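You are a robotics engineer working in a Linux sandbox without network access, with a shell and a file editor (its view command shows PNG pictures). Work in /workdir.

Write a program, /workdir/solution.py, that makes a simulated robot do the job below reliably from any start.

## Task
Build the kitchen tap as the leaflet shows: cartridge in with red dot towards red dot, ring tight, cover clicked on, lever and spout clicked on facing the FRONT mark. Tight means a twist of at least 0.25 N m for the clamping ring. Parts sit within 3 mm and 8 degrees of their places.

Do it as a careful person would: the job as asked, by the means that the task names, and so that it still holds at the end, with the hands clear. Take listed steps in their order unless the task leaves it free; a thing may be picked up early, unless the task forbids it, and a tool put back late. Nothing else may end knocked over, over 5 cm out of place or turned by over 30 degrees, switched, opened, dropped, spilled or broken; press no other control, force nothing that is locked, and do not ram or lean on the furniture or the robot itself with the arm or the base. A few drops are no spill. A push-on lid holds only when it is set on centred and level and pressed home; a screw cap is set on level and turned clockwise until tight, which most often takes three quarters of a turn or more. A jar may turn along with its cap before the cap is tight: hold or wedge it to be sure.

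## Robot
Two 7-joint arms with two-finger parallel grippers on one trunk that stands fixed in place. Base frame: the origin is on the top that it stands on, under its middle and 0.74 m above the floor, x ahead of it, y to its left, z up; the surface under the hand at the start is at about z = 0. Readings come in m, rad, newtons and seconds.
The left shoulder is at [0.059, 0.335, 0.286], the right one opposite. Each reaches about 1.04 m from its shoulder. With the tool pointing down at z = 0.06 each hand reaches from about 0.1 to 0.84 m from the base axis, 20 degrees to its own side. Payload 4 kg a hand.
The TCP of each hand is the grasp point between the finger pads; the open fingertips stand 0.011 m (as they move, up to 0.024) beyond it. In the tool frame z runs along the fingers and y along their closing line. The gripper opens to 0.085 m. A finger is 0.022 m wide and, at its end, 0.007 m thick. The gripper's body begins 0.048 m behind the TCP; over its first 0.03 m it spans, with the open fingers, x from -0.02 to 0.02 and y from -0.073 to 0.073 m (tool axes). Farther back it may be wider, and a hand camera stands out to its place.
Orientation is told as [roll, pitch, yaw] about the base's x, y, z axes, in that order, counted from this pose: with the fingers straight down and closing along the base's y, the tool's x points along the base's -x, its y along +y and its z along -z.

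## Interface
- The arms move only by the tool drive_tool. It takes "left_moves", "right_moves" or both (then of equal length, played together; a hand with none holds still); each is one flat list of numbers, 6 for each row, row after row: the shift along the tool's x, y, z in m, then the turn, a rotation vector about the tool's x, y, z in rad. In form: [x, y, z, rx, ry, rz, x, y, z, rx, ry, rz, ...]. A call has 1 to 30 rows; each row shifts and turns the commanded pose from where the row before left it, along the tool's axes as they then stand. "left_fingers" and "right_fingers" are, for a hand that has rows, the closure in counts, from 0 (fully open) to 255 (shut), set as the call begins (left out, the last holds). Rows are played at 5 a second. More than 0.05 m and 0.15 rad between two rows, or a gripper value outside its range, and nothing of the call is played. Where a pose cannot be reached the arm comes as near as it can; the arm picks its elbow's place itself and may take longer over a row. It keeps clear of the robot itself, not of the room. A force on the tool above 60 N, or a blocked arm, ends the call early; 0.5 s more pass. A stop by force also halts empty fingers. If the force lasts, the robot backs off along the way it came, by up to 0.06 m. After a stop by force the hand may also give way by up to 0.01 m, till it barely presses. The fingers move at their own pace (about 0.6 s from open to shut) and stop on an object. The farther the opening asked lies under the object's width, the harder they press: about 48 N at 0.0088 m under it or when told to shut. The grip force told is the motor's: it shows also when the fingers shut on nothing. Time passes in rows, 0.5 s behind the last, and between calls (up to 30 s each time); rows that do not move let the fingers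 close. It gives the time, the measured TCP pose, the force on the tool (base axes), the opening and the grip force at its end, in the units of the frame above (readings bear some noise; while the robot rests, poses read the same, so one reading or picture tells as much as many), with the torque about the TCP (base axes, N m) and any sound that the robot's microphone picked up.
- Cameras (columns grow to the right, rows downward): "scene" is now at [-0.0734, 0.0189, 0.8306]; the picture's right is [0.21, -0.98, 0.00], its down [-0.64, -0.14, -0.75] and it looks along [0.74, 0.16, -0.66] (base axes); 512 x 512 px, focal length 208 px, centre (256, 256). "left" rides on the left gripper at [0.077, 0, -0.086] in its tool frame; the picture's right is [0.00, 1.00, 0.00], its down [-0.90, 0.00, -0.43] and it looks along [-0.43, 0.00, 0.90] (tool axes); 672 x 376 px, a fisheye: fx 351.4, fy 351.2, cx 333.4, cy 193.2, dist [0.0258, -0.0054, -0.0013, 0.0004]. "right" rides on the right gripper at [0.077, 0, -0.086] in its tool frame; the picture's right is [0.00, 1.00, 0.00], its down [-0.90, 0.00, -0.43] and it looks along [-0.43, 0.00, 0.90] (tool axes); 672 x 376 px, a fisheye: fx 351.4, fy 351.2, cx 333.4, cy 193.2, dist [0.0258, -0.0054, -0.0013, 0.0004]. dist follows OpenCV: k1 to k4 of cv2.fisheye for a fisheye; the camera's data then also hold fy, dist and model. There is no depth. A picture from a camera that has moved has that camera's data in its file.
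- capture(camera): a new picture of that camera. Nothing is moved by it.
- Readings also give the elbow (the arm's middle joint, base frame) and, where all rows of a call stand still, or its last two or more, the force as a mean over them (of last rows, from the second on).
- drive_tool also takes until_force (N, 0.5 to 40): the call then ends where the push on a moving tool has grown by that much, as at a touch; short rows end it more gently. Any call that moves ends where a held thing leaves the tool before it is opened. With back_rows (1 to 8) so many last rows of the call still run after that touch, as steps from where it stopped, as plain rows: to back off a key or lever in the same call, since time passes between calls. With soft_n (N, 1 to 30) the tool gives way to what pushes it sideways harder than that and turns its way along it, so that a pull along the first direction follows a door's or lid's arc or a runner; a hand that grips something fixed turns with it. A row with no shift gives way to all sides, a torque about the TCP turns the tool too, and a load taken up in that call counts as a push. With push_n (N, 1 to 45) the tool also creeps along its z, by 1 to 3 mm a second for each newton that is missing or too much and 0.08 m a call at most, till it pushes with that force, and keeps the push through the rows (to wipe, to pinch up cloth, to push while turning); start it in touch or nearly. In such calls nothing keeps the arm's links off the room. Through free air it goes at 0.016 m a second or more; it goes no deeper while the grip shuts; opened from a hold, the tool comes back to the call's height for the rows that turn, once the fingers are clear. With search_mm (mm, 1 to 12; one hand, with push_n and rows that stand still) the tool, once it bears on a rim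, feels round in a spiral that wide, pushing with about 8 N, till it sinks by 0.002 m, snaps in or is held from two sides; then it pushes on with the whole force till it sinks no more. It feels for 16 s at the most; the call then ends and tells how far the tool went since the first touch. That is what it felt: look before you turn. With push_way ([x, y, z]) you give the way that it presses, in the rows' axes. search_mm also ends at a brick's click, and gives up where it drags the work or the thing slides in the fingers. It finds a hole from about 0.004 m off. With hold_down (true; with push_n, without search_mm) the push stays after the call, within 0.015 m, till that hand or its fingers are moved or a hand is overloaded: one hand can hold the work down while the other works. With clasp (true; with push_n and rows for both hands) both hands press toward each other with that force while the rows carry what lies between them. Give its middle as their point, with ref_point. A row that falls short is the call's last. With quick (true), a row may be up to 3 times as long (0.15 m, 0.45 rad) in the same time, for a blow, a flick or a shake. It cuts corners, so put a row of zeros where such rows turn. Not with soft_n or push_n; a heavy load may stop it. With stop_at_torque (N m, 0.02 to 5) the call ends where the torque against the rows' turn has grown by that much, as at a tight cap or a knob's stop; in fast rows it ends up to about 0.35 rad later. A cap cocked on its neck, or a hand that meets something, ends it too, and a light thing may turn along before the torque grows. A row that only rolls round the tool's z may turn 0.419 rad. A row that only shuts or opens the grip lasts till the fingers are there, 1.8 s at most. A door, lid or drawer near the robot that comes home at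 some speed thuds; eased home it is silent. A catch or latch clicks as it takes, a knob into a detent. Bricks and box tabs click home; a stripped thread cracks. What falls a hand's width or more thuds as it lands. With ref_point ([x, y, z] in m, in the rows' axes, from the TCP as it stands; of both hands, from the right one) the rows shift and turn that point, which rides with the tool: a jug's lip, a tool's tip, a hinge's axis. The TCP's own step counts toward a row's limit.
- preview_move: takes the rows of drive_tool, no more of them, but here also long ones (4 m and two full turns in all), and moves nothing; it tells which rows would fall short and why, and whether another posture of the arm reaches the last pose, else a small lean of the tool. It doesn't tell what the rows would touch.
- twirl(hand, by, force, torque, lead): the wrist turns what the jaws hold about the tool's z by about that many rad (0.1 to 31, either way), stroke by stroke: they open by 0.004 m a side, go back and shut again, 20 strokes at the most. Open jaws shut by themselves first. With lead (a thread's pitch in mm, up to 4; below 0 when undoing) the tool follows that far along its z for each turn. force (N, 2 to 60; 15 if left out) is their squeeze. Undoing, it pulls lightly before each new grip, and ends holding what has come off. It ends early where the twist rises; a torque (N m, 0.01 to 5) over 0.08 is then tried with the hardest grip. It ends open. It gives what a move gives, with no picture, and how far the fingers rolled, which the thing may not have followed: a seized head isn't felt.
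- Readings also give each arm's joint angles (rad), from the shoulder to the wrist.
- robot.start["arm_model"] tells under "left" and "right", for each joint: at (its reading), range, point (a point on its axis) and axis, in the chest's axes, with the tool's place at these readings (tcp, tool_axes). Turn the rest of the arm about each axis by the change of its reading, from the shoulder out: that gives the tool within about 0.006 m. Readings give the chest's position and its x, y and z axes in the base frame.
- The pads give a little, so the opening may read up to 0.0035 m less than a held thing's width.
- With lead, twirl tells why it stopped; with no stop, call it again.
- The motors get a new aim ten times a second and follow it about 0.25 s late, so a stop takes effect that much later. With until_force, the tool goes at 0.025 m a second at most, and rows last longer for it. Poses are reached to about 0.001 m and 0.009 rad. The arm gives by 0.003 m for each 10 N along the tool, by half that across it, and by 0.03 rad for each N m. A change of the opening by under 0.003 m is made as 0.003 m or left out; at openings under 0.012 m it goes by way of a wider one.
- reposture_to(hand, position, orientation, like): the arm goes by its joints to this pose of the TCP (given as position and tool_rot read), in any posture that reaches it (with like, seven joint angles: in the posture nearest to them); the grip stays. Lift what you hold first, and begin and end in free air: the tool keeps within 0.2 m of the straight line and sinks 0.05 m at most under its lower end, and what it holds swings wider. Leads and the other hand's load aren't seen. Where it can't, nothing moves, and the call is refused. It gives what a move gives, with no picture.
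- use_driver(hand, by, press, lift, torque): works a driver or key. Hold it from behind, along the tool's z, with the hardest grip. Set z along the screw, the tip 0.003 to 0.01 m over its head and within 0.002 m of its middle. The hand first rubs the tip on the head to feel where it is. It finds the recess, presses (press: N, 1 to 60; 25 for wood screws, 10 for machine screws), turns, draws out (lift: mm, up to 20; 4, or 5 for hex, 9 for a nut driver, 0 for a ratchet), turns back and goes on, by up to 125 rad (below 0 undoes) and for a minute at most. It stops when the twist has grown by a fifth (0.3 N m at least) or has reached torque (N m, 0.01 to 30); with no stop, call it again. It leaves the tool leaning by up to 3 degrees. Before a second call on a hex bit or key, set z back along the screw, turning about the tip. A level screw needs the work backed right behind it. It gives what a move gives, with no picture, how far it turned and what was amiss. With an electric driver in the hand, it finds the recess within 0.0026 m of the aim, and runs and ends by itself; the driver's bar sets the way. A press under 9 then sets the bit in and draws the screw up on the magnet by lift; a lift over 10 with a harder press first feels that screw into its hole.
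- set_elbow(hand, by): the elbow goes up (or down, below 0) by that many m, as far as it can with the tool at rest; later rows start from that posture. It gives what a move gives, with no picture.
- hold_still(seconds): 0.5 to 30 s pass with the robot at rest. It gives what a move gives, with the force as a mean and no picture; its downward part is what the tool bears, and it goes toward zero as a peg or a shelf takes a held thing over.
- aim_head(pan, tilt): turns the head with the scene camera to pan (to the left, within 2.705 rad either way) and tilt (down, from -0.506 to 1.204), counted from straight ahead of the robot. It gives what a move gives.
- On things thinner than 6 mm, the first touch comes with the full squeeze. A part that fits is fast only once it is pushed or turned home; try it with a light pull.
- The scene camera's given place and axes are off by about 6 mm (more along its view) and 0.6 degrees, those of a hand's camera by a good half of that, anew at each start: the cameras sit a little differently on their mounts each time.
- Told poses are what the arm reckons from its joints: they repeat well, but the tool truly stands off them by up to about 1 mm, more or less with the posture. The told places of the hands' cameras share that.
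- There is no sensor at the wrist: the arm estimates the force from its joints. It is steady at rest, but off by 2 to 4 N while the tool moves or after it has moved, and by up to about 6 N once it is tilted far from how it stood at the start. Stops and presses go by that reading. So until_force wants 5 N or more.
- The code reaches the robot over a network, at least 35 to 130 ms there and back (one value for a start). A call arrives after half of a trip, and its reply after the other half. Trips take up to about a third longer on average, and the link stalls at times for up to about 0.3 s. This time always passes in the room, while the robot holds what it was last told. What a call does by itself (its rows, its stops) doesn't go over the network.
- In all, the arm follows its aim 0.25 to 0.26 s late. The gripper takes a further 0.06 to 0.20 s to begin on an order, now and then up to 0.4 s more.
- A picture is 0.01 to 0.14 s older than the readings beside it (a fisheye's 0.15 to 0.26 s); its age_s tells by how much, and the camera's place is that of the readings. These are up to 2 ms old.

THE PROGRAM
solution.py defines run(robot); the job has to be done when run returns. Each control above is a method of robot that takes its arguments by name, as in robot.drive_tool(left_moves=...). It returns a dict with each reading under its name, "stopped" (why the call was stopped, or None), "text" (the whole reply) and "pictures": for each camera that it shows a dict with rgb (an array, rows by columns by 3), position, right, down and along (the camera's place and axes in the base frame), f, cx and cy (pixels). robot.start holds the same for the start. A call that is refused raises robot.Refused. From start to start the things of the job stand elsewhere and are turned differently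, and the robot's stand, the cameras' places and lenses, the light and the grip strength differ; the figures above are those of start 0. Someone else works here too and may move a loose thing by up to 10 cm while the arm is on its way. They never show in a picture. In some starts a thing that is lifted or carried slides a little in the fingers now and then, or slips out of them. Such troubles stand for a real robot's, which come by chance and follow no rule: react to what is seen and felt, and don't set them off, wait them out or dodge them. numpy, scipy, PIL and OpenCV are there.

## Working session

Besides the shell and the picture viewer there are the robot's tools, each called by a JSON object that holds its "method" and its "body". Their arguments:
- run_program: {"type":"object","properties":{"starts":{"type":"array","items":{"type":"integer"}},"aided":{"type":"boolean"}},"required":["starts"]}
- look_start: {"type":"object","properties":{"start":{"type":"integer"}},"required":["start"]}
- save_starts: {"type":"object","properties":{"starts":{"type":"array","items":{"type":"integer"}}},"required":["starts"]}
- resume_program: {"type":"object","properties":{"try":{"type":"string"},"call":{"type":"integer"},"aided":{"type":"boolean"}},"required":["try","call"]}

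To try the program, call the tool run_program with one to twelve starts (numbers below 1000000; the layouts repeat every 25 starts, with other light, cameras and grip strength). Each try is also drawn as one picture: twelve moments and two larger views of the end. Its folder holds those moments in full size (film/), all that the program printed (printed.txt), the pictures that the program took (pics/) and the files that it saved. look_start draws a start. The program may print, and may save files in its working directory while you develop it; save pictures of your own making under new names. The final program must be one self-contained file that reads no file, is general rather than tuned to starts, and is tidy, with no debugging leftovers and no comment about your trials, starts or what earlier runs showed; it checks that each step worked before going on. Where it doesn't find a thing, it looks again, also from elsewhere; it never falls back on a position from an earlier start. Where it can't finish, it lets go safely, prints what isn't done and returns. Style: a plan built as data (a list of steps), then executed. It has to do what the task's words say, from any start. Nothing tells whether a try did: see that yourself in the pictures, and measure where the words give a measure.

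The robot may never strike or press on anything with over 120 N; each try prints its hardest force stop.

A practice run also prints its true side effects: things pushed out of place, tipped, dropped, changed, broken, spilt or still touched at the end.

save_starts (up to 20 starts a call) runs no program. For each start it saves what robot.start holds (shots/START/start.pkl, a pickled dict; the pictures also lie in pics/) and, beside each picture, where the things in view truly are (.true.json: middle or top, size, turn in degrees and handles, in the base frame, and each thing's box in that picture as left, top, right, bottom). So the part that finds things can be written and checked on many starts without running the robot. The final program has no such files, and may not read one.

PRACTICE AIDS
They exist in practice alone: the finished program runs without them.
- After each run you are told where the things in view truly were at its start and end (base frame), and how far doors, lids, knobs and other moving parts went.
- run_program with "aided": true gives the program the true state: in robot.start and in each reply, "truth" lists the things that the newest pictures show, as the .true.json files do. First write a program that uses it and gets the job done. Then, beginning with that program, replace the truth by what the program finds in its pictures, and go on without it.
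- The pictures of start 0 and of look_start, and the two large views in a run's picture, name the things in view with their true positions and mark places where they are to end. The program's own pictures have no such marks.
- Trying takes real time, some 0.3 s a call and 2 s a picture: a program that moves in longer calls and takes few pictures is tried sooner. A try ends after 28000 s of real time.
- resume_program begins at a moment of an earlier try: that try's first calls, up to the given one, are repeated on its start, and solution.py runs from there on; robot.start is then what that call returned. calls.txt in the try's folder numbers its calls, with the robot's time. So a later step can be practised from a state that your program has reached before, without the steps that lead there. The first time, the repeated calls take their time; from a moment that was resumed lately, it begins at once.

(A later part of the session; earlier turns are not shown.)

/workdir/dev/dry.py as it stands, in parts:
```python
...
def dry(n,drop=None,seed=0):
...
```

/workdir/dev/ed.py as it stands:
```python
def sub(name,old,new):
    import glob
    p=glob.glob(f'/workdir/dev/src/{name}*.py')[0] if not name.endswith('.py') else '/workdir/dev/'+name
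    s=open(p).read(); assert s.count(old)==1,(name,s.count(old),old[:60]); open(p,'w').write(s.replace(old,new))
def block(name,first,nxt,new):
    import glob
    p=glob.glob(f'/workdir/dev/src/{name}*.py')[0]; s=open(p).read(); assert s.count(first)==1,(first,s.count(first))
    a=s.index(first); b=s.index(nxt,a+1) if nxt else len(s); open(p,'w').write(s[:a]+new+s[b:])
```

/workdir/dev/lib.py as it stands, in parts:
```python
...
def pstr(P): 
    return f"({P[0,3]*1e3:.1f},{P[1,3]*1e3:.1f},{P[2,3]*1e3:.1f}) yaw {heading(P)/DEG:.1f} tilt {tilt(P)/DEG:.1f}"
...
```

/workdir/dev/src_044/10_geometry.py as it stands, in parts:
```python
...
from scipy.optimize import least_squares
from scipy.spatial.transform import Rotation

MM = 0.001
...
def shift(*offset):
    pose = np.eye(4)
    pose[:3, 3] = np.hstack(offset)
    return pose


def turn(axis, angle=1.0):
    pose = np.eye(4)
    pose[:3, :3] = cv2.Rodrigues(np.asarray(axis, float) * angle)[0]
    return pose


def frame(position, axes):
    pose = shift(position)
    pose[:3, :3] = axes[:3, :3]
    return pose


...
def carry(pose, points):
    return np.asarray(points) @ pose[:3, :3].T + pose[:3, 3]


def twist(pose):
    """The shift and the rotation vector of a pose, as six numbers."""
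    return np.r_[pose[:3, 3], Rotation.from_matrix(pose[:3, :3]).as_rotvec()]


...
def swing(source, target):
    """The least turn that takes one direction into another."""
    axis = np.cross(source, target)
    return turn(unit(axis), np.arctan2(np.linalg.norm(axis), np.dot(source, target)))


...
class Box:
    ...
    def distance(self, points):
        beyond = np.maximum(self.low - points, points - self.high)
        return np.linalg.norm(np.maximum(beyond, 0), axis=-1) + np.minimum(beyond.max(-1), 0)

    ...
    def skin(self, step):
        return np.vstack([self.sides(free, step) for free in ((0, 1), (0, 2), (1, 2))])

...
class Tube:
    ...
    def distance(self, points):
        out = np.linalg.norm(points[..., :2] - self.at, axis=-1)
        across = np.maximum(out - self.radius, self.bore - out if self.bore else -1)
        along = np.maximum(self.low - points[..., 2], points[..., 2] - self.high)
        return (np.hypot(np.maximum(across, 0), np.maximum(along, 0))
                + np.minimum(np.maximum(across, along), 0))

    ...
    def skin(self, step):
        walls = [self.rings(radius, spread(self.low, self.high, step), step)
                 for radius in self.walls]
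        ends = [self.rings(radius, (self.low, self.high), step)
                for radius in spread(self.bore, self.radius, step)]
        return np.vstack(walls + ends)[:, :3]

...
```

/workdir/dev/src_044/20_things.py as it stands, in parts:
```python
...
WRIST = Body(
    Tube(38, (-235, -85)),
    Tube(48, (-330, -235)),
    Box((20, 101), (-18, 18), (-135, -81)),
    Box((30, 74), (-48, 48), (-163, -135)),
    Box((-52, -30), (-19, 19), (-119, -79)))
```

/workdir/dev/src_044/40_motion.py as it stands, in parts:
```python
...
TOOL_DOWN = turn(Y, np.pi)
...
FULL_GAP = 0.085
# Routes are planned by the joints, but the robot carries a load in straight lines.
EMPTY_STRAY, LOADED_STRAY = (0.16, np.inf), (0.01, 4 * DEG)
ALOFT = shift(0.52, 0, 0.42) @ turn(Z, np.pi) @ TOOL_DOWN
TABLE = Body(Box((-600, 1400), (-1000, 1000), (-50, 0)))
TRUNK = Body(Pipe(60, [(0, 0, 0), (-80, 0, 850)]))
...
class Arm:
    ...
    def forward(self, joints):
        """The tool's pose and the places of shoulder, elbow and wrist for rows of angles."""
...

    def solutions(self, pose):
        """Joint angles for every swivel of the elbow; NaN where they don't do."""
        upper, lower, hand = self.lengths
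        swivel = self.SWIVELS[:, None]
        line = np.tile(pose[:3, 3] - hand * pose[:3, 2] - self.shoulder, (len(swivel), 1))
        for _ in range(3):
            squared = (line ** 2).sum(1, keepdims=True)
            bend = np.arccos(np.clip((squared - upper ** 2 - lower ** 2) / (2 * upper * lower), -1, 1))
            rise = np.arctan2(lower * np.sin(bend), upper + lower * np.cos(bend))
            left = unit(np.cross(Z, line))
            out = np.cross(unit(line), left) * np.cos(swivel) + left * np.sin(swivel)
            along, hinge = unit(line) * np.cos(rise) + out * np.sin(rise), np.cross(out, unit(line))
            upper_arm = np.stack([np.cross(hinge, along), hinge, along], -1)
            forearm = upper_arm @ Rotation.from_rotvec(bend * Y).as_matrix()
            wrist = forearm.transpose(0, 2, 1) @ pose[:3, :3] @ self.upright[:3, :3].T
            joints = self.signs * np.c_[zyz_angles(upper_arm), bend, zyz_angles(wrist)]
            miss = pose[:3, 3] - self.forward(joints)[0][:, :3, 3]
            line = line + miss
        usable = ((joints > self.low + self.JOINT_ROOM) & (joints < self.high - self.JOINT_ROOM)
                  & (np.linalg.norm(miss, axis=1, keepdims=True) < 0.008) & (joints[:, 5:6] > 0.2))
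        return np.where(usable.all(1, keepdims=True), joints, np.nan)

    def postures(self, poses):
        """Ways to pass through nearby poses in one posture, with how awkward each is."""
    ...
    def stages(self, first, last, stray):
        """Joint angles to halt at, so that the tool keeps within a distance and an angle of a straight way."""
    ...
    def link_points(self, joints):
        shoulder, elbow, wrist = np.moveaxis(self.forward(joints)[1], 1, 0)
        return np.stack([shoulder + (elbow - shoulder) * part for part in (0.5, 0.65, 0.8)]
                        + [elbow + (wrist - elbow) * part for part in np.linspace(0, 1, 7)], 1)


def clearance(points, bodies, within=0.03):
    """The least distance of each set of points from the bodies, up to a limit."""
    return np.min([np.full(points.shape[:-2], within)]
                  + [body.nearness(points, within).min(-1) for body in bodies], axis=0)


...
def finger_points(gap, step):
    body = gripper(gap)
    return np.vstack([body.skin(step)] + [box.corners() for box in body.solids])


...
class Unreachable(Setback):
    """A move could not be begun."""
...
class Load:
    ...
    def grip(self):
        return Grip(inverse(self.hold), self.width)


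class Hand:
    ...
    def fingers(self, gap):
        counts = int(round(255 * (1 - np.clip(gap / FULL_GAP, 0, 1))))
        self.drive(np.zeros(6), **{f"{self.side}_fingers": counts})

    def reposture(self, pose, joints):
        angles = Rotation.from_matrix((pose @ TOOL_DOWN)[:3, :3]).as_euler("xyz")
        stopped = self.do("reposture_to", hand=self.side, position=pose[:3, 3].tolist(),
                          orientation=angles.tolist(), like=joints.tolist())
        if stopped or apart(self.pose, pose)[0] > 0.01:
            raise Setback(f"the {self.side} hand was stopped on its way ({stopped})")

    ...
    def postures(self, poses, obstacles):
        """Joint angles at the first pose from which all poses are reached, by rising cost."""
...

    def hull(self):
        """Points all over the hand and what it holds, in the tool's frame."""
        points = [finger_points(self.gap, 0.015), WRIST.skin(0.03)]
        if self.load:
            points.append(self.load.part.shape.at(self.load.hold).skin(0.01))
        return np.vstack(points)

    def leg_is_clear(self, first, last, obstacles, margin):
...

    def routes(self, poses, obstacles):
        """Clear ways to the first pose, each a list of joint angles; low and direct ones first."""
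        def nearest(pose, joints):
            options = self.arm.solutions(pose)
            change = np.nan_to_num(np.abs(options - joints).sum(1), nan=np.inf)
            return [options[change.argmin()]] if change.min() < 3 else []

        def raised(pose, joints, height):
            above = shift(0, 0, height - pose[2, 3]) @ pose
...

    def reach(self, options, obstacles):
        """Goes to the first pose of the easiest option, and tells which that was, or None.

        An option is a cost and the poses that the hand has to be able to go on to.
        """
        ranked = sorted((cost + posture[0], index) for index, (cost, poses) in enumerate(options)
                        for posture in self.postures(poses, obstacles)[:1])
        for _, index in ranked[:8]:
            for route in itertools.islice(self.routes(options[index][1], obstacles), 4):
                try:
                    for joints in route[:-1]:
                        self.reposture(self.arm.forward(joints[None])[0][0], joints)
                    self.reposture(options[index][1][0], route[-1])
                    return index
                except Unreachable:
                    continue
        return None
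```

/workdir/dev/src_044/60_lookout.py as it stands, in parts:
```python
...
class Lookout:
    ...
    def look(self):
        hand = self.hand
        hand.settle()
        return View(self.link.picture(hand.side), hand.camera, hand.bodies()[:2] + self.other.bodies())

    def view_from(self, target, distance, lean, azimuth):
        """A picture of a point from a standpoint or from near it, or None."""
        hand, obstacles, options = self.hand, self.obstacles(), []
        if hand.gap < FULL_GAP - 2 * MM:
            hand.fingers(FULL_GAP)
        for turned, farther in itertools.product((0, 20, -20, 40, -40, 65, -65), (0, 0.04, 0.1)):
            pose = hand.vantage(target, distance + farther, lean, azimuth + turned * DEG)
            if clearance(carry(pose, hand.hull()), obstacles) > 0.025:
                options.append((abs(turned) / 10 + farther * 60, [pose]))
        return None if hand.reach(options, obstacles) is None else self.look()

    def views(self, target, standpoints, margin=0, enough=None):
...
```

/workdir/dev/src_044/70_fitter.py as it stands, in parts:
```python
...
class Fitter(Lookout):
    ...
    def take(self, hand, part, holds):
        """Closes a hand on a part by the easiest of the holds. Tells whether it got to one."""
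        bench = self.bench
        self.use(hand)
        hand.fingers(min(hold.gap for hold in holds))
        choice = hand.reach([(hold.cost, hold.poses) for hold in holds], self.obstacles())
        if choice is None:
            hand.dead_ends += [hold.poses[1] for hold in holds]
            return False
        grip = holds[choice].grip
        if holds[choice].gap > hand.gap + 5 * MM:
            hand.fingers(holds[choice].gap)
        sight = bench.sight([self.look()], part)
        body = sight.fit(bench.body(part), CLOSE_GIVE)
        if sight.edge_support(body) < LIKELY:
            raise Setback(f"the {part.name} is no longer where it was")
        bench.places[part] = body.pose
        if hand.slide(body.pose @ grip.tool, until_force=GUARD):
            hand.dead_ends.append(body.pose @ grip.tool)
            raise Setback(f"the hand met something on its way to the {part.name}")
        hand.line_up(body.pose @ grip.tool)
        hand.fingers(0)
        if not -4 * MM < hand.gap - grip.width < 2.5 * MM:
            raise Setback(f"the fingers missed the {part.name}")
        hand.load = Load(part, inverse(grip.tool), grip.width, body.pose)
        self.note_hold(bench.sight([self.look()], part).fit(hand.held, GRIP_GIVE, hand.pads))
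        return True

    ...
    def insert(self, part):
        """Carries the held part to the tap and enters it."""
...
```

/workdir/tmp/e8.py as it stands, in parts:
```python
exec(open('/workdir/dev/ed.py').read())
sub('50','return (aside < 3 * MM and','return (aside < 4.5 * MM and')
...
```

{"method": "run_program", "body": {"starts": [303,300,307,314], "aided": true}}

```text
start 303: the program ran to its end; ended at 2128 s after 1085 calls; force stops 0; side effects: none; picture: runs/044_start303/film.png
truly, at the start (base frame, m): tap slab middle [0.468, 0.001, 0.047], turned 43.0 degrees; tap cartridge middle [0.315, -0.215, 0.052], turned 45.0 degrees; clamping ring middle [0.374, -0.155, 0.016], turned 45.0 degrees; tap cover middle [0.274, -0.114, 0.018], turned 45.0 degrees; tap lever middle [0.583, 0.178, 0.015], turned -52.0 degrees; tap spout middle [0.67, 0.244, 0.08], turned 56.0 degrees; tap leaflet middle [0.34, 0.277, 0.133], turned 41.0 degrees; spout parts board middle [0.649, 0.204, 0.018], turned 56.0 degrees; valve parts board middle [0.306, -0.146, 0.009], turned 45.0 degrees
truly, at the end (base frame, m): tap slab middle [0.468, 0.001, 0.047], turned 43.0 degrees; tap cover middle [0.493, 0.051, 0.095], turned 122.0 degrees; tap lever middle [0.518, 0.022, 0.121], turned 42.0 degrees; tap spout middle [0.462, -0.062, 0.116], turned 43.0 degrees; tap leaflet middle [0.34, 0.277, 0.133], turned 41.0 degrees
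Setback: the cartridge slipped out of the fingers
[256s c96]
Done: cartridge in, red dot towards red dot
[508s c225] laid clamping ring (360.7,-148.2,31.8) y0.1 t90.2
[586s c274] laid clamping ring (368.9,-151.6,26.8) y156.9 t179.9
[607s c284] shove clamping ring (368.7,-151.0,21.9) y97.3 t179.9
[640s c296] shoved (368.7,-151.0,21.9) y97.3 t179.9 -> (383.4,-116.1,22.4) y-73.2 t178.5 hoped (385.2,-110.7,21.9) y97.3 t179.9
[657s c302] turn over clamping ring (383.3,-116.1,22.4) y-90.7 t178.3
[729s c346] turn over clamping ring (376.2,-157.8,31.1) y-45.6 t90.0
Done: clamping ring tight
[1099s c562] laid cover (261.1,-102.6,34.3) y134.9 t90.0
[1159s c605] laid cover (254.7,-96.4,28.0) y-121.4 t179.9
[1183s c615] shove cover (255.5,-96.4,25.7) y-109.4 t178.1
[1222s c628] shoved (255.5,-96.4,25.7) y-109.4 t178.1 -> (289.5,-82.4,25.0) y86.2 t178.4 hoped (297.2,-79.4,25.7) y-109.4 t178.1
[1239s c634] turn over cover (289.6,-82.2,24.9) y69.3 t177.8
Setback: the cover slipped out of the fingers
[1264s c652]
[1305s c668] turn over cover (287.1,-83.5,25.1) y80.9 t178.4
[1374s c712] turn over cover (289.2,-108.0,34.1) y88.7 t89.9
Done: cover clicked on
[1564s c832] shove lever (614.0,204.3,9.9) y-51.8 t12.5
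[1666s c865] shoved (614.0,204.3,9.9) y-51.8 t12.5 -> (623.4,207.2,9.8) y-49.3 t12.2 hoped (653.3,219.1,9.9) y-51.8 t12.5
Done: lever clicked on, facing FRONT
Setback: the spout slipped out of the fingers
[1907s c976]
Done: spout clicked in, facing FRONT
[2128s c1085] cpu 386s

start 300: the program ran to its end; ended at 1619 s after 766 calls; force stops 0; side effects: none; picture: runs/044_start300/film.png
truly, at the start (base frame, m): tap slab middle [0.54, 0.009, 0.047], turned 6.0 degrees; tap cartridge middle [0.568, -0.271, 0.052], turned 80.0 degrees; clamping ring middle [0.586, -0.174, 0.016], turned -144.0 degrees; tap cover middle [0.477, -0.212, 0.018], turned 80.0 degrees; tap lever middle [0.496, 0.161, 0.011], turned 26.0 degrees; tap spout middle [0.505, 0.335, 0.08], turned 90.0 degrees; tap leaflet middle [0.249, -0.057, 0.133], turned 88.0 degrees; valve parts board middle [0.521, -0.22, 0.009], turned 80.0 degrees; spout parts board middle [0.51, 0.29, 0.018], turned 90.0 degrees
truly, at the end (base frame, m): tap slab middle [0.54, 0.009, 0.047], turned 6.0 degrees; tap cover middle [0.59, 0.034, 0.095], turned -95.0 degrees; tap lever middle [0.593, -0.004, 0.121], turned 5.0 degrees; tap spout middle [0.498, -0.038, 0.116], turned 7.0 degrees
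Done: cartridge in, red dot towards red dot
Setback: the clamping ring is no longer where it was
[374s c150]
Done: clamping ring tight
[754s c343] laid cover (465.2,-200.8,34.4) y-0.2 t90.1
[834s c387] laid cover (451.6,-206.9,28.5) y131.9 t179.6
[859s c397] shove cover (451.0,-207.2,25.5) y88.9 t179.6
[896s c409] shoved (451.0,-207.2,25.5) y88.9 t179.6 -> (465.3,-173.4,25.3) y104.0 t179.7 hoped (467.7,-166.3,25.5) y88.9 t179.6
[915s c415] turn over cover (465.4,-173.7,25.5) y-8.5 t179.5
[985s c457] turn over cover (458.2,-177.0,33.1) y-89.0 t89.6
Done: cover clicked on
[1180s c573] shove lever (478.7,196.3,10.1) y26.6 t17.0
[1216s c585] shoved (478.7,196.3,10.1) y26.6 t17.0 -> (507.5,188.1,7.8) y14.3 t14.7 hoped (519.9,178.9,10.1) y26.6 t17.0
Done: lever clicked on, facing FRONT
Done: spout clicked in, facing FRONT
[1619s c766] cpu 295s

start 307: the program ran to its end; ended at 2255 s after 1103 calls; force stops 0; side effects: none; picture: runs/044_start307/film.png
truly, at the start (base frame, m): tap slab middle [0.419, 0.071, 0.047], turned -133.0 degrees; tap cartridge middle [0.268, -0.178, 0.052], turned 47.0 degrees; clamping ring middle [0.325, -0.117, 0.016], turned 47.0 degrees; tap cover middle [0.223, -0.08, 0.018], turned 47.0 degrees; tap lever middle [0.558, 0.193, 0.015], turned 64.0 degrees; tap spout middle [0.629, 0.269, 0.08], turned 45.0 degrees; tap leaflet middle [0.27, 0.272, 0.133], turned 40.0 degrees; spout parts board middle [0.601, 0.233, 0.018], turned 45.0 degrees; valve parts board middle [0.256, -0.11, 0.009], turned 47.0 degrees
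truly, at the end (base frame, m): tap slab middle [0.419, 0.071, 0.047], turned -133.0 degrees; tap cover middle [0.398, 0.019, 0.095], turned 66.0 degrees; tap lever middle [0.37, 0.046, 0.121], turned -133.0 degrees; tap spout middle [0.42, 0.134, 0.116], turned -132.0 degrees; tap leaflet middle [0.27, 0.272, 0.133], turned 40.0 degrees
Done: cartridge in, red dot towards red dot
[459s c189] laid clamping ring (332.4,-91.3,31.1) y90.4 t90.0
[535s c238] laid clamping ring (335.0,-100.6,26.9) y101.3 t179.7
[557s c248] shove clamping ring (334.9,-100.7,21.7) y152.8 t179.6
[604s c263] shoved (334.9,-100.7,21.7) y152.8 t179.6 -> (353.0,-61.6,20.2) y-84.8 t157.7 hoped (352.3,-59.4,21.7) y152.8 t179.6
[620s c269] turn over clamping ring (353.0,-61.6,20.4) y-86.5 t158.1
[692s c315] turn over clamping ring (328.6,-95.3,30.6) y0.4 t89.2
Done: clamping ring tight
[1069s c529] laid cover (210.5,-70.9,34.0) y135.2 t90.0
Setback: the cover slipped out of the fingers
[1115s c558]
[1154s c574] turn over cover (232.9,-75.1,24.9) y45.6 t179.8
[1225s c618] turn over cover (226.3,-94.2,33.6) y-29.4 t88.1
Setback: the cover slipped out of the fingers
[1322s c682]
Done: cover clicked on
[1479s c771] shove lever (523.5,210.8,11.1) y64.2 t10.9
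[1521s c786] shoved (523.5,210.8,11.1) y64.2 t10.9 -> (501.6,189.4,13.7) y53.6 t90.2 hoped (492.8,179.6,11.1) y64.2 t10.9
[1543s c792] turn over lever (501.7,189.5,13.6) y53.6 t90.6
[1543s c792] shove lever (501.7,189.5,13.6) y53.6 t90.6
[1585s c804] turn over lever (445.8,225.9,14.0) y63.8 t91.6
Setback: the lever slipped out of the fingers
[1625s c825]
[1732s c851] turn over lever (577.2,299.8,21.9) y127.7 t90.3
Done: lever clicked on, facing FRONT
Setback: the spout slipped out of the fingers
[2016s c991]
Done: spout clicked in, facing FRONT
[2255s c1103] cpu 448s

start 314: the program ran to its end; ended at 1836 s after 918 calls; force stops 0; side effects: none; picture: runs/044_start314/film.png
truly, at the start (base frame, m): tap slab middle [0.442, 0.06, 0.047], turned 51.0 degrees; tap cartridge middle [0.294, -0.221, 0.052], turned 48.0 degrees; clamping ring middle [0.335, -0.164, 0.016], turned -175.0 degrees; tap cover middle [0.248, -0.123, 0.018], turned 48.0 degrees; tap lever middle [0.61, 0.2, 0.029], turned 38.0 degrees; tap spout middle [0.688, 0.246, 0.08], turned 38.0 degrees; tap leaflet middle [0.283, 0.203, 0.133], turned 44.0 degrees; valve parts board middle [0.281, -0.153, 0.009], turned 48.0 degrees; spout parts board middle [0.655, 0.215, 0.018], turned 38.0 degrees
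truly, at the end (base frame, m): tap slab middle [0.442, 0.06, 0.047], turned 51.0 degrees; tap cover middle [0.459, 0.114, 0.095], turned -13.0 degrees; tap lever middle [0.489, 0.089, 0.121], turned 51.0 degrees; tap spout middle [0.445, -0.004, 0.116], turned 51.0 degrees; tap leaflet middle [0.283, 0.203, 0.133], turned 44.0 degrees
Done: cartridge in, red dot towards red dot
[418s c183] laid clamping ring (351.7,-138.4,31.2) y0.4 t90.2
[484s c220] laid clamping ring (358.4,-142.7,27.0) y63.2 t179.9
[509s c230] shove clamping ring (358.1,-143.2,22.1) y3.1 t179.3
[554s c243] shoved (358.1,-143.2,22.1) y3.1 t179.3 -> (370.9,-109.1,22.0) y-77.3 t179.6 hoped (374.6,-103.4,22.1) y3.1 t179.3
[574s c249] turn over clamping ring (371.0,-109.0,22.2) y-109.8 t179.6
[648s c295] turn over clamping ring (345.8,-150.2,30.7) y-88.6 t89.4
Setback: the clamping ring slipped out of the fingers
[673s c313]
[714s c329] turn over clamping ring (344.7,-151.2,31.2) y-88.2 t89.7
Setback: the clamping ring slipped out of the fingers
[814s c390]
Done: clamping ring tight
[1178s c574] laid cover (233.1,-114.5,33.8) y135.0 t90.3
Setback: there is no place to set the cover down
[1230s c601]
[1270s c625] turn over cover (234.7,-111.8,34.9) y151.9 t89.6
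Done: cover clicked on
Done: lever clicked on, facing FRONT
Done: spout clicked in, facing FRONT
[1836s c918] cpu 303s
```

```bash
cd /workdir; grep -c refused runs/044_*/log.txt; grep -h "refused\|reach failed" runs/044_*/log.txt | cut -c1-230 | head -20; echo; grep -B6 -A6 "SETBACK the clamping ring is no longer" runs/044_start300/log.txt | cut -c1-200; echo; grep -B8 -A4 "SETBACK there is no place" runs/044_start314/log.txt | cut -c1-200
```

```text
runs/044_start300/log.txt:0
runs/044_start303/log.txt:0
runs/044_start307/log.txt:0
runs/044_start314/log.txt:0
[1618s c822]   reach failed left 1 options set_down
[1759s c865]   reach failed left 1 options set_down
[1230s c601]   reach failed left 1 options set_down

[314s c131]   bear 1 soft_n [2.2 0.6 0.5] [3.7 0.9 0.0 1.3 -3.5 -0.5]
[331s c140] cand cartridge 6.8s 0.63 (588.5,34.8,52.9) y5.6 t1.1
[331s c140] seen cartridge [0.3 0.5 0.4 1.0 -0.8 -0.4]
[331s c140]   examine cartridge True middle [588.  33.  85.] true ([0.589, 0.034, 0.088], 6.0, 1)
[355s c146] cand clamping ring 3.4s 0.63 (585.1,-173.6,8.1) y-0.1 t0.6
[355s c146]   examine clamping ring True middle [ 585. -174.   17.] true ([0.586, -0.174, 0.016], -144.0, 0)
[374s c150] SETBACK the clamping ring is no longer where it was
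[391s c157] cand clamping ring 4.0s 0.61 (536.5,-234.2,7.9) y-0.0 t0.9
[391s c157]   examine clamping ring False middle  true ([0.537, -0.235, 0.016], -148.0, 0)
[416s c166] cand clamping ring False 6.0s 0.69 (536.0,-233.9,8.2) y-0.0 t1.9
[436s c172] cand clamping ring 3.5s 0.63 (536.5,-234.2,7.9) y-0.0 t0.8
[436s c172]   examine clamping ring True middle [ 537. -234.   16.] true ([0.537, -0.235, 0.016], -148.0, 0)
[461s c189] took clamping ring right gap 45.6 lean 1 hover-fit [0.0 -0.1 0.1 -0.1 -0.0 0.0] 12 holds

[1109s c542] cand cover 3.9s 0.57 (247.4,-123.4,8.4) y0.1 t0.4
[1109s c542]   examine cover True middle [ 247. -123.   20.] true ([0.248, -0.123, 0.018], 48.0, 0)
[1150s c558] took cover right gap 51.6 lean 45 hover-fit [-0.5 0.4 0.2 -0.1 0.2 0.0] 1 holds
[1164s c563] hold [1.3 0.6 0.1 -0.0 0.1 0.1] support 0.59
[1190s c581] cand cover 4.0s 0.48 (230.3,-118.3,34.8) y150.0 t89.8
[1190s c581]   examine cover True middle [ 240. -124.   35.] true ([0.238, -0.122, 0.035], -120.0, 90)
[1228s c600] took cover left gap 51.2 lean 41 hover-fit [0.4 0.2 1.2 0.7 0.3 0.0] 1 holds
[1230s c601]   reach failed left 1 options set_down
[1230s c601] SETBACK there is no place to set the cover down
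[1231s c602]   bear 1 [-0.9 -2.2 -0.9] [-324.5 31.7 7.8 76.1 -64.6 76.1]
[1233s c605] hold [0.0 -0.0 -0.1 0.0 0.1 0.4] support 0.49
[1270s c625] cand cover 3.8s 0.46 (234.7,-111.8,34.9) y151.9 t89.6
[1270s c625]   examine cover True middle [ 244. -117.   35.] true ([0.242, -0.115, 0.035], -118.0, 90)
```

```bash
cd /workdir && pgrep -fa dry.py; for p in cartridge lever spout; do echo $p $(cat tmp/a_${p}_*.txt | grep -c " OK ") ok $(cat tmp/a_${p}_*.txt | grep -c FAIL) fail; cat tmp/a_${p}_*.txt | grep -v "slipped out of the fingers x1" | grep -B1 "^     " | cut -c1-200; cat tmp/a_${p}_*.txt | grep FAIL | cut -c1-200; done; diff -r dev/src dev/src_044 && echo same
```

```text
cartridge 50 ok 0 fail
lever 50 ok 0 fail
4 0 OK  262c 112m 0f dev 5/2 86s lev:l2 SHOVE44/30 lev:l15 SHOVE44/50 lev:l0 lev:l30 lev:r45 lev:r12 lever up[-1. -0. -0.] (599.8,214.3,22.1) yaw 56.4 tilt 90.0 
     Setback: there is no place to set the lever down x1
--
10 0 OK  159c 67m 0f dev 9/2 43s lev:l11 SHOVE44/50 lev:l18 lev:l12 lever up[0.  0.2 1. ] (516.9,249.4,12.4) yaw 68.7 tilt 12.4 
     Setback: the left hand finds no way aside x1
spout 50 ok 0 fail
2 0 OK  279c 90m 0f dev 9/2 19s spo:l3 spo:l3 spo:l33 spo:l33 spo:l33 spo:l33 spo:l3 spo:l43 spo:l0 spout up[ 1.  0. -0.] (504.6,137.3,25.7) yaw -161.7 tilt 92.9 
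     Setback: the hand finds no way to the tap with the spout x4
--
4 0 OK  178c 68m 0f dev 10/1 19s spo:l3 spo:l3 spo:l43 spo:l33 spo:l0 spout up[-1. -0. -0.] (623.7,97.6,25.6) yaw 56.4 tilt 92.9 
     Setback: the hand finds no way to the tap with the spout x1
--
20 1 OK  372c 102m 0f dev 9/2 26s spo:l3 spo:l3 spo:l33 spo:l33 spo:l33 spo:l33 spo:l3 spo:l33 spo:l33 spo:l33 spo:l33 spo:l3 spo:l33 spo:l0 spout up[-1. -0. -0.] (462.3,267.8,25.6) yaw 168.5 tilt 92.
     Setback: the hand finds no way to the tap with the spout x8
--
22 1 OK  123c 48m 0f dev 8/2 6s spo:l3 spo:l43 spo:l0 spout up[ 1.  0. -0.] (497.2,339.5,25.7) yaw 92.3 tilt 92.9 
     LIMIT left joint [6] in regrip/let_go
24 0 OK  260c 79m 0f dev 10/1 19s spo:l3 spo:l3 spo:l33 spo:l33 spo:l33 spo:l33 spo:l3 spo:l33 spo:l0 spout up[-1. -0. -0.] (571.6,216.3,25.6) yaw 0.7 tilt 92.9 
     Setback: the hand finds no way to the tap with the spout x4
--
23 0 OK  476c 161m 0f dev 8/2 66s spo:l3 spo:r33 spo:r33 spo:r33 spo:r33 spo:r33 spo:r33 spo:r33 spo:r33 spo:r33 spo:r33 spo:r33 spo:r33 spo:r33 spo:l3 spo:l33 spo:l0 spout up[ 1.  0. -0.] (483.7,203.
     Setback: the hand finds no way to the tap with the spout x13 
     HIT spout slide None -3 in put_away/set_down 
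     HIT spout slide None -4 in put_away/set_down
same
```

```bash
cd /workdir && export OMP_NUM_THREADS=1 && cat > tmp/why.py <<'EOF'
import sys; argv=sys.argv; __name__='x'
exec(open('/workdir/dev/dry.py').read())
_r=Hand.reach; out=sys.stdout.write
def reach(self,options,obstacles):
    r=_r(self,options,obstacles)
    if r is None:
        out(f'FAILED {self.side} at {self.joints} {pstr(self.pose)} {len(options)} options by {traceback.extract_stack()[-2].name}\n')
        for c,poses in options[:3]:
            G=self.postures(poses,obstacles); out(f'  goal {pstr(poses[0])} {len(G)} postures {G[0][1] if G else ""}\n')
            if not G: continue
            room=lambda q:(clearance(carry(self.arm.forward(q[None])[0][0],self.hull()),obstacles,.1)*1e3).round()
            J=np.linspace(self.joints,G[0][1],9); out(f'   direct hull {np.array([room(q) for q in J])} links {(clearance(self.arm.link_points(J),obstacles,.2)*1e3).round()}\n')
            pts=carry(self.pose,self.hull()); out(f'   here nearest {[round(b.distance(pts).min()*1e3) for b in obstacles]}\n')
            for h in(.17,.23,.3,.38):
                for nm,P,q in(('from',self.pose,self.joints),('to',poses[0],G[0][1])):
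                    A=shift(0,0,h-P[2,3])@P; o=self.arm.solutions(A); ch=np.nan_to_num(np.abs(o-q).sum(1),nan=np.inf)
                    out(f'   {nm} {h}: free {clearance(carry(A,self.hull()),obstacles)*1e3:.0f} change {ch.min():.1f}')
                out('\n')
        raise SystemExit
    return r
Hand.reach=reach
for n,p,s in eval(argv[1]):
    try: dry(n,p,s)
    except SystemExit: globals().pop('print',None)
EOF
python tmp/why.py "[(2,spout,0),(20,spout,1),(23,spout,0),(24,spout,0),(4,spout,0),(10,lever,0)]" 2>&1 | cut -c1-200
```

```text
FAILED left at [ 0.59  1.08  0.    0.9   0.47  1.51 -2.27] (606.9,128.2,97.7) yaw -90.0 tilt 147.1 1 options by insert
  goal (448.7,-4.7,196.3) yaw -114.0 tilt 120.0 14 postures [ 0.18  0.78  0.    1.63 -1.04  1.33 -0.73]
   direct hull [ 31.  16.   1. -16. -16.  -3.   7.  12.  38.] links [104. 113. 122. 131. 140. 150. 159. 169. 178.]
   here nearest [69, 497, 112, 47, 305, 39, 31, 43, 41, 36, 525, 425, 433]
   from 0.17: free 30 change 0.4   to 0.17: free 13 change 0.2
   from 0.23: free 30 change 0.7   to 0.23: free 30 change 0.2
   from 0.3: free 30 change inf   to 0.3: free 30 change 0.6
   from 0.38: free 30 change inf   to 0.38: free 30 change 1.2
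FAILED left at [-0.14  1.04 -0.45  1.1   0.27  1.64 -0.28] (514.5,292.5,97.7) yaw -180.0 tilt 147.1 1 options by insert
  goal (463.8,-47.2,196.3) yaw -137.0 tilt 120.0 8 postures [ 1.06  0.97 -0.32  1.24  1.12  1.7  -2.38]
   direct hull [ 43.  28.  11.  -1. -10.   0.  -6.   1.  38.] links [200. 182. 163. 146. 132. 121. 117. 118. 124.]
   here nearest [68, 453, 149, 59, 319, 43, 88, 80, 75, 72, 620, 715, 732]
   from 0.17: free 30 change 0.3   to 0.17: free 13 change 0.1
   from 0.23: free 30 change 1.0   to 0.23: free 30 change 0.2
   from 0.3: free 30 change inf   to 0.3: free 30 change 0.6
   from 0.38: free 30 change inf   to 0.38: free 30 change 1.3
FAILED right at [ 0.43  1.32 -0.54  0.44 -0.04  1.56 -1.35] (554.5,138.6,98.7) yaw 137.5 tilt 147.1 2 options by insert
  goal (462.5,10.6,196.3) yaw -112.0 tilt 120.0 10 postures [-0.53  1.37 -1.6   2.25  2.2   0.65 -0.97]
   direct hull [ 56.  -4. -25. -25. -25. -25. -25. -17.  38.] links [200. 200. 181. 151. 143. 157. 178. 200. 200.]
   here nearest [70, 464, 56, 73, 285, 61, 89, 101, 95, 91, 392, 403, 469]
   from 0.17: free 30 change 0.5   to 0.17: free 13 change 0.3
   from 0.23: free 30 change inf   to 0.23: free 30 change 0.4
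   from 0.3: free 30 change inf   to 0.3: free 30 change 1.3
   from 0.38: free 30 change inf   to 0.38: free 30 change 2.3
  goal (455.1,16.1,196.3) yaw -142.0 tilt 120.0 7 postures [-0.04  0.95 -1.27  2.43  2.47  1.25 -2.14]
   direct hull [ 56. -17. -25. -25. -25. -25. -10. -13.  38.] links [200. 200. 200. 190. 190. 200. 200. 200. 200.]
   here nearest [70, 464, 56, 73, 285, 61, 89, 101, 95, 91, 392, 403, 469]
   from 0.17: free 30 change 0.5   to 0.17: free 13 change 0.4
   from 0.23: free 30 change inf   to 0.23: free 30 change 0.5
   from 0.3: free 30 change inf   to 0.3: free 30 change 1.7
   from 0.38: free 30 change inf   to 0.38: free 30 change 2.7
FAILED left at [-0.1   1.18 -0.43  0.76 -0.06  1.6  -0.93] (619.0,186.1,97.7) yaw -135.0 tilt 147.1 1 options by insert
  goal (465.5,-47.0,196.3) yaw -146.0 tilt 120.0 8 postures [ 1.05  0.9  -0.33  1.41  1.2   1.58 -2.4 ]
   direct hull [ 48.  16.  -5. -16. -17. -11.   3.  23.  38.] links [115. 111. 109. 108. 111. 115. 121. 127. 133.]
   here nearest [68, 507, 119, 67, 290, 48, 129, 124, 121, 68, 616, 683, 704]
   from 0.17: free 30 change 0.4   to 0.17: free 13 change 0.1
   from 0.23: free 30 change 0.8   to 0.23: free 30 change 0.2
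   from 0.3: free 30 change inf   to 0.3: free 30 change 0.6
   from 0.38: free 30 change inf   to 0.38: free 30 change 1.1
FAILED left at [ 0.26  0.71  0.14  1.97 -1.95  0.52 -0.71] (617.7,112.3,95.5) yaw -45.0 tilt 137.1 4 options by insert
  goal (454.1,-56.6,199.2) yaw -116.0 tilt 130.0 9 postures [ 1.17  1.06  0.15  0.82  0.57  1.8  -2.2 ]
   direct hull [ 40.  -1.  -0.  13.  -5. -14.  -6.  -1.  38.] links [128. 172. 161. 150. 141. 132. 124. 116. 109.]
   here nearest [68, 453, 79, 49, 286, 60, 51, 44, 40, 46, 590, 626, 638]
   from 0.17: free 30 change 1.2   to 0.17: free 10 change 0.2
   from 0.23: free 30 change 2.1   to 0.23: free 30 change 0.2
   from 0.3: free 30 change 3.1   to 0.3: free 30 change 1.8
   from 0.38: free 30 change 4.1   to 0.38: free 30 change inf
  goal (447.9,-51.2,199.2) yaw -146.0 tilt 130.0 9 postures [ 1.32  0.78  0.18  1.43  0.77  1.26 -2.14]
   direct hull [ 40.  -8.  -1.  -3. -16. -17.  -8.  18.  38.] links [128. 171. 173. 170. 167. 166. 166. 166. 139.]
   here nearest [68, 453, 79, 49, 286, 60, 51, 44, 40, 46, 590, 626, 638]
   from 0.17: free 30 change 1.2   to 0.17: free 10 change 0.2
   from 0.23: free 30 change 2.1   to 0.23: free 30 change 0.2
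   from 0.3: free 30 change 3.1   to 0.3: free 30 change 0.6
   from 0.38: free 30 change 4.1   to 0.38: free 30 change 1.2
  goal (445.2,-43.5,199.2) yaw -176.0 tilt 130.0 11 postures [ 1.2   0.55  0.    1.91  1.27  0.87 -2.25]
   direct hull [ 40.  -8. -13.  -9. -15. -20.  -5.  23.  38.] links [128. 158. 183. 187. 190. 193. 197. 200. 167.]
   here nearest [68, 453, 79, 49, 286, 60, 51, 44, 40, 46, 590, 626, 638]
   from 0.17: free 30 change 1.2   to 0.17: free 10 change 0.3
   from 0.23: free 30 change 2.1   to 0.23: free 30 change 0.3
   from 0.3: free 30 change 3.1   to 0.3: free 30 change 1.0
   from 0.38: free 30 change 4.1   to 0.38: free 30 change 1.7
FAILED left at [-0.67  0.99 -1.18  2.16  1.69  0.54 -0.83] (514.1,193.4,78.9) yaw 135.0 tilt 150.0 20 options by view_from
  goal (558.5,119.8,142.0) yaw 89.9 tilt 164.5 19 postures [ 0.15  0.94 -0.82  1.24  0.83  1.47  0.58]
   direct hull [ -0.  -7.  -9. -10.  -9.  -7.  -8.  11.  53.] links [118. 148. 153. 146. 140. 134. 130. 128. 127.]
   here nearest [64, 407, 81, 53, 276, 43, 79, 73, 70, 0, 51, 567, 671, 666]
   from 0.17: free 27 change 1.5   to 0.17: free 30 change 0.2
   from 0.23: free 30 change 2.2   to 0.23: free 30 change 0.6
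   from 0.3: free 30 change 2.9   to 0.3: free 30 change 1.1
   from 0.38: free 30 change 3.5   to 0.38: free 30 change 4.0
  goal (558.3,96.9,174.8) yaw 89.9 tilt 164.5 20 postures [ 0.21  0.92 -0.82  1.13  0.8   1.55  0.6 ]
   direct hull [-0. -6. -8. -9. -6. -4. -8. 29. 75.] links [118. 151. 153. 146. 140. 134. 131. 129. 129.]
   here nearest [64, 407, 81, 53, 276, 43, 79, 73, 70, 0, 51, 567, 671, 666]
   from 0.17: free 27 change 1.5   to 0.17: free 30 change 0.0
   from 0.23: free 30 change 2.2   to 0.23: free 30 change 0.4
   from 0.3: free 30 change 2.9   to 0.3: free 30 change 0.9
   from 0.38: free 30 change 3.5   to 0.38: free 30 change inf
  goal (557.9,62.5,223.9) yaw 89.9 tilt 164.5 21 postures [ 0.31  0.91 -0.8   0.95  0.77  1.7   0.64]
   direct hull [ -0.  -9.  -7.  -8.   9.  20.  27.  74. 100.] links [118. 156. 151. 144. 137. 132. 130. 129. 129.]
   here nearest [64, 407, 81, 53, 276, 43, 79, 73, 70, 0, 51, 567, 671, 666]
   from 0.17: free 27 change 1.5   to 0.17: free 30 change 0.4
   from 0.23: free 30 change 2.2   to 0.23: free 30 change 0.0
   from 0.3: free 30 change 2.9   to 0.3: free 30 change 0.6
   from 0.38: free 30 change 3.5   to 0.38: free 30 change inf
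```

```bash
cd /workdir && export OMP_NUM_THREADS=1 && python - <<'EOF'
exec(open('/workdir/dev/ed.py').read())
sub('10','from scipy.spatial.transform','from scipy.sparse.csgraph import dijkstra\nfrom scipy.spatial.transform')
sub('40','ALOFT = shift(0.52, 0, 0.42) @ turn(Z, np.pi) @ TOOL_DOWN\n','')
sub('40','''    def hull(self):
        """Points all over the hand and what it holds, in the tool's frame."""
        points = [finger_points(self.gap, 0.015), WRIST.skin(0.03)]
''','''    def hull(self, gap=None):
        """Points all over the hand and what it holds, in the tool's frame."""
        points = [finger_points(gap or self.gap, 0.015), WRIST.skin(0.03)]
''')
block('40','    def routes(self, poses, obstacles):','    def reach(self, options','''    def halt_at(self, pose, like, obstacles):
        """If the hand is in free air at a pose: a list of the joint angles there that are most like some."""
        if clearance(carry(pose, self.hull()), obstacles) < 0.015:
            return []
        options = [joints for _, joints in self.postures([pose], obstacles)
                   if np.abs(joints - like).sum() < 3]
        return sorted(options, key=lambda joints: np.abs(joints - like).sum())[:1]

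    def arches(self, goals, obstacles, is_clear):
        """Clear ways that go up, across and down to a goal; low and direct ones first."""
        def raised(joints, height):
            pose = self.arm.pose_at(joints)
            rise = height - pose[2, 3]
            return self.halt_at(shift(0, 0, rise) @ pose, joints, obstacles) if rise > 0.02 else []

        ways = [[self.joints, *raised(self.joints, height), *raised(goal, height), goal]
                for height, goal in itertools.product((0, 0.17, 0.23, 0.3, 0.38), goals)]
        for margin, way in itertools.product(MARGINS, ways):
            if all(is_clear(first, last, margin) for first, last in zip(way, way[1:])):
                yield way

    def detours(self, goals, obstacles, is_clear):
        """Clear ways to a goal through halts that are scattered above the direct ones."""
        random, halts = np.random.default_rng(0), [self.joints]
        for goal, part in zip(itertools.cycle(goals), np.clip(np.linspace(-0.5, 1.5, 100), 0, 1)):
            joints = self.joints + part * (goal - self.joints)
            pose = self.arm.pose_at(joints)
            righted = turn(twist(swing(pose[:3, 2], -Z))[3:], random.random()) @ pose
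            place = pose[:3, 3] + random.uniform((-0.15, -0.1, 0), (0.08, 0.1, 0.25))
            halts += self.halt_at(frame(place, righted), joints, obstacles)
        nodes = np.array(halts + goals)
        lengths = np.linalg.norm(nodes[:, None] - nodes, axis=-1) ** 1.5 + 0.5
        for _ in range(200):
            totals, before = dijkstra(lengths, indices=0, return_predecessors=True)
            way = [len(halts) + totals[len(halts):].argmin()]
            if np.isinf(totals[way[0]]):
                return
            while way[0]:
                way.insert(0, before[way[0]])
            legs = list(zip(way, way[1:]))
            blocked = [leg for leg in legs if not is_clear(*nodes[list(leg)], min(MARGINS))]
            if not blocked:
                yield nodes[way]
            for leg in blocked or legs:
                lengths[leg] = np.inf

    def routes(self, poses, obstacles):
        """Clear ways to the first pose, each a list of joint angles to go to in turn."""
        def is_clear(first, last, margin):
            key = *first, *last, margin
            if key not in known:
                known[key] = self.leg_is_clear(first, last, obstacles, margin)
            return known[key]

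        known, stray = {}, LOADED_STRAY if self.load else EMPTY_STRAY
        goals = [joints for _, joints in self.postures(poses, obstacles)]
        for way in itertools.chain(self.arches(goals[:1], obstacles, is_clear),
                                   self.arches(goals[1:16:3], obstacles, is_clear),
                                   self.detours(goals[:12:3], obstacles, is_clear)):
            yield [stage for leg in zip(way, way[1:]) for stage in self.arm.stages(*leg, stray)]

''')
sub('40','self.reposture(self.arm.forward(joints[None])[0][0], joints)','self.reposture(self.arm.pose_at(joints), joints)')
sub('40','''    def solutions(self, pose):''','''    def pose_at(self, joints):
        return self.forward(joints[None])[0][0]

    def solutions(self, pose):''')
sub('40','''# Routes are planned''','''MARGINS = (0.028, 0.015)    # the room that a hand keeps on its way: if it can, and at least
# Routes are planned''')
sub('60','''        if hand.gap < FULL_GAP - 2 * MM:
            hand.fingers(FULL_GAP)
        for turned''','''        for turned''')
sub('60','carry(pose, hand.hull()), obstacles) > 0.025','carry(pose, hand.hull(FULL_GAP)), obstacles) > 0.025')
sub('60','''        return None if hand.reach(options, obstacles) is None else self.look()
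''','''        if hand.reach(options, obstacles) is None:
            return None
        if hand.gap < FULL_GAP - 2 * MM:
            hand.fingers(FULL_GAP)
        return self.look()
''')
sub('70','''        if choice is None:
            raise Unreachable(f"the hand finds no way to the tap''','''        if choice is None:
            hand.dead_ends.append(load.origin @ load.grip.tool)
            raise Unreachable(f"the hand finds no way to the tap''')
EOF
sed -n '/def reach/,$p' dev/src/40_motion.py; python tmp/why.py "[(2,spout,0),(20,spout,1),(23,spout,0),(24,spout,0),(4,spout,0),(10,lever,0),(4,lever,0)]" 2>&1 | cut -c1-200
```

```text
    def reach(self, options, obstacles):
        """Goes to the first pose of the easiest option, and tells which that was, or None.

        An option is a cost and the poses that the hand has to be able to go on to.
        """
        ranked = sorted((cost + posture[0], index) for index, (cost, poses) in enumerate(options)
                        for posture in self.postures(poses, obstacles)[:1])
        for _, index in ranked[:8]:
            for route in itertools.islice(self.routes(options[index][1], obstacles), 4):
                try:
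                    for joints in route[:-1]:
                        self.reposture(self.arm.pose_at(joints), joints)
                    self.reposture(options[index][1][0], route[-1])
                    return index
                except Unreachable:
                    continue
        return None
2 0 OK  152c 60m 0f dev 8/2 10s spo:l3 spo:l3 spo:l33 spo:l0 spout up[ 1.  0. -0.] (504.6,137.3,25.7) yaw -161.7 tilt 92.9 
     Setback: the spout slipped out of the fingers x1
20 1 OK  153c 61m 0f dev 8/1 9s spo:l3 spo:l3 spo:l33 spo:l0 spout up[-1. -0. -0.] (462.3,267.8,25.6) yaw 168.5 tilt 92.9 
     Setback: the spout slipped out of the fingers x1
23 0 OK  131c 56m 0f dev 8/3 9s spo:l3 spo:r33 spo:r0 spout up[ 1.  0. -0.] (483.7,203.6,25.7) yaw 137.5 tilt 92.9 
     Setback: the spout slipped out of the fingers x1
24 0 OK  148c 56m 0f dev 7/2 10s spo:l3 spo:l3 spo:l33 spo:l0 spout up[-1. -0. -0.] (571.6,216.3,25.6) yaw 0.7 tilt 92.9 
     Setback: the spout slipped out of the fingers x1
4 0 OK  156c 64m 0f dev 10/3 10s spo:l3 spo:l3 spo:l43 spo:l0 spout up[-1. -0. -0.] (623.7,97.6,25.6) yaw 56.4 tilt 92.9 
     Setback: the spout slipped out of the fingers x1
10 0 OK  156c 66m 0f dev 9/2 15s lev:l11 SHOVE44/50 lev:l18 lev:l12 lever up[0.  0.2 1. ] (516.9,249.4,12.4) yaw 68.7 tilt 12.4 
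     Setback: the lever slipped out of the fingers x1
4 0 OK  215c 91m 0f dev 9/2 24s lev:l2 SHOVE44/30 lev:l15 lev:l30 lev:l30 lev:r12 lever up[-1. -0. -0.] (599.8,214.3,22.1) yaw 56.4 tilt 90.0 
     Setback: the lever slipped out of the fingers x1
```

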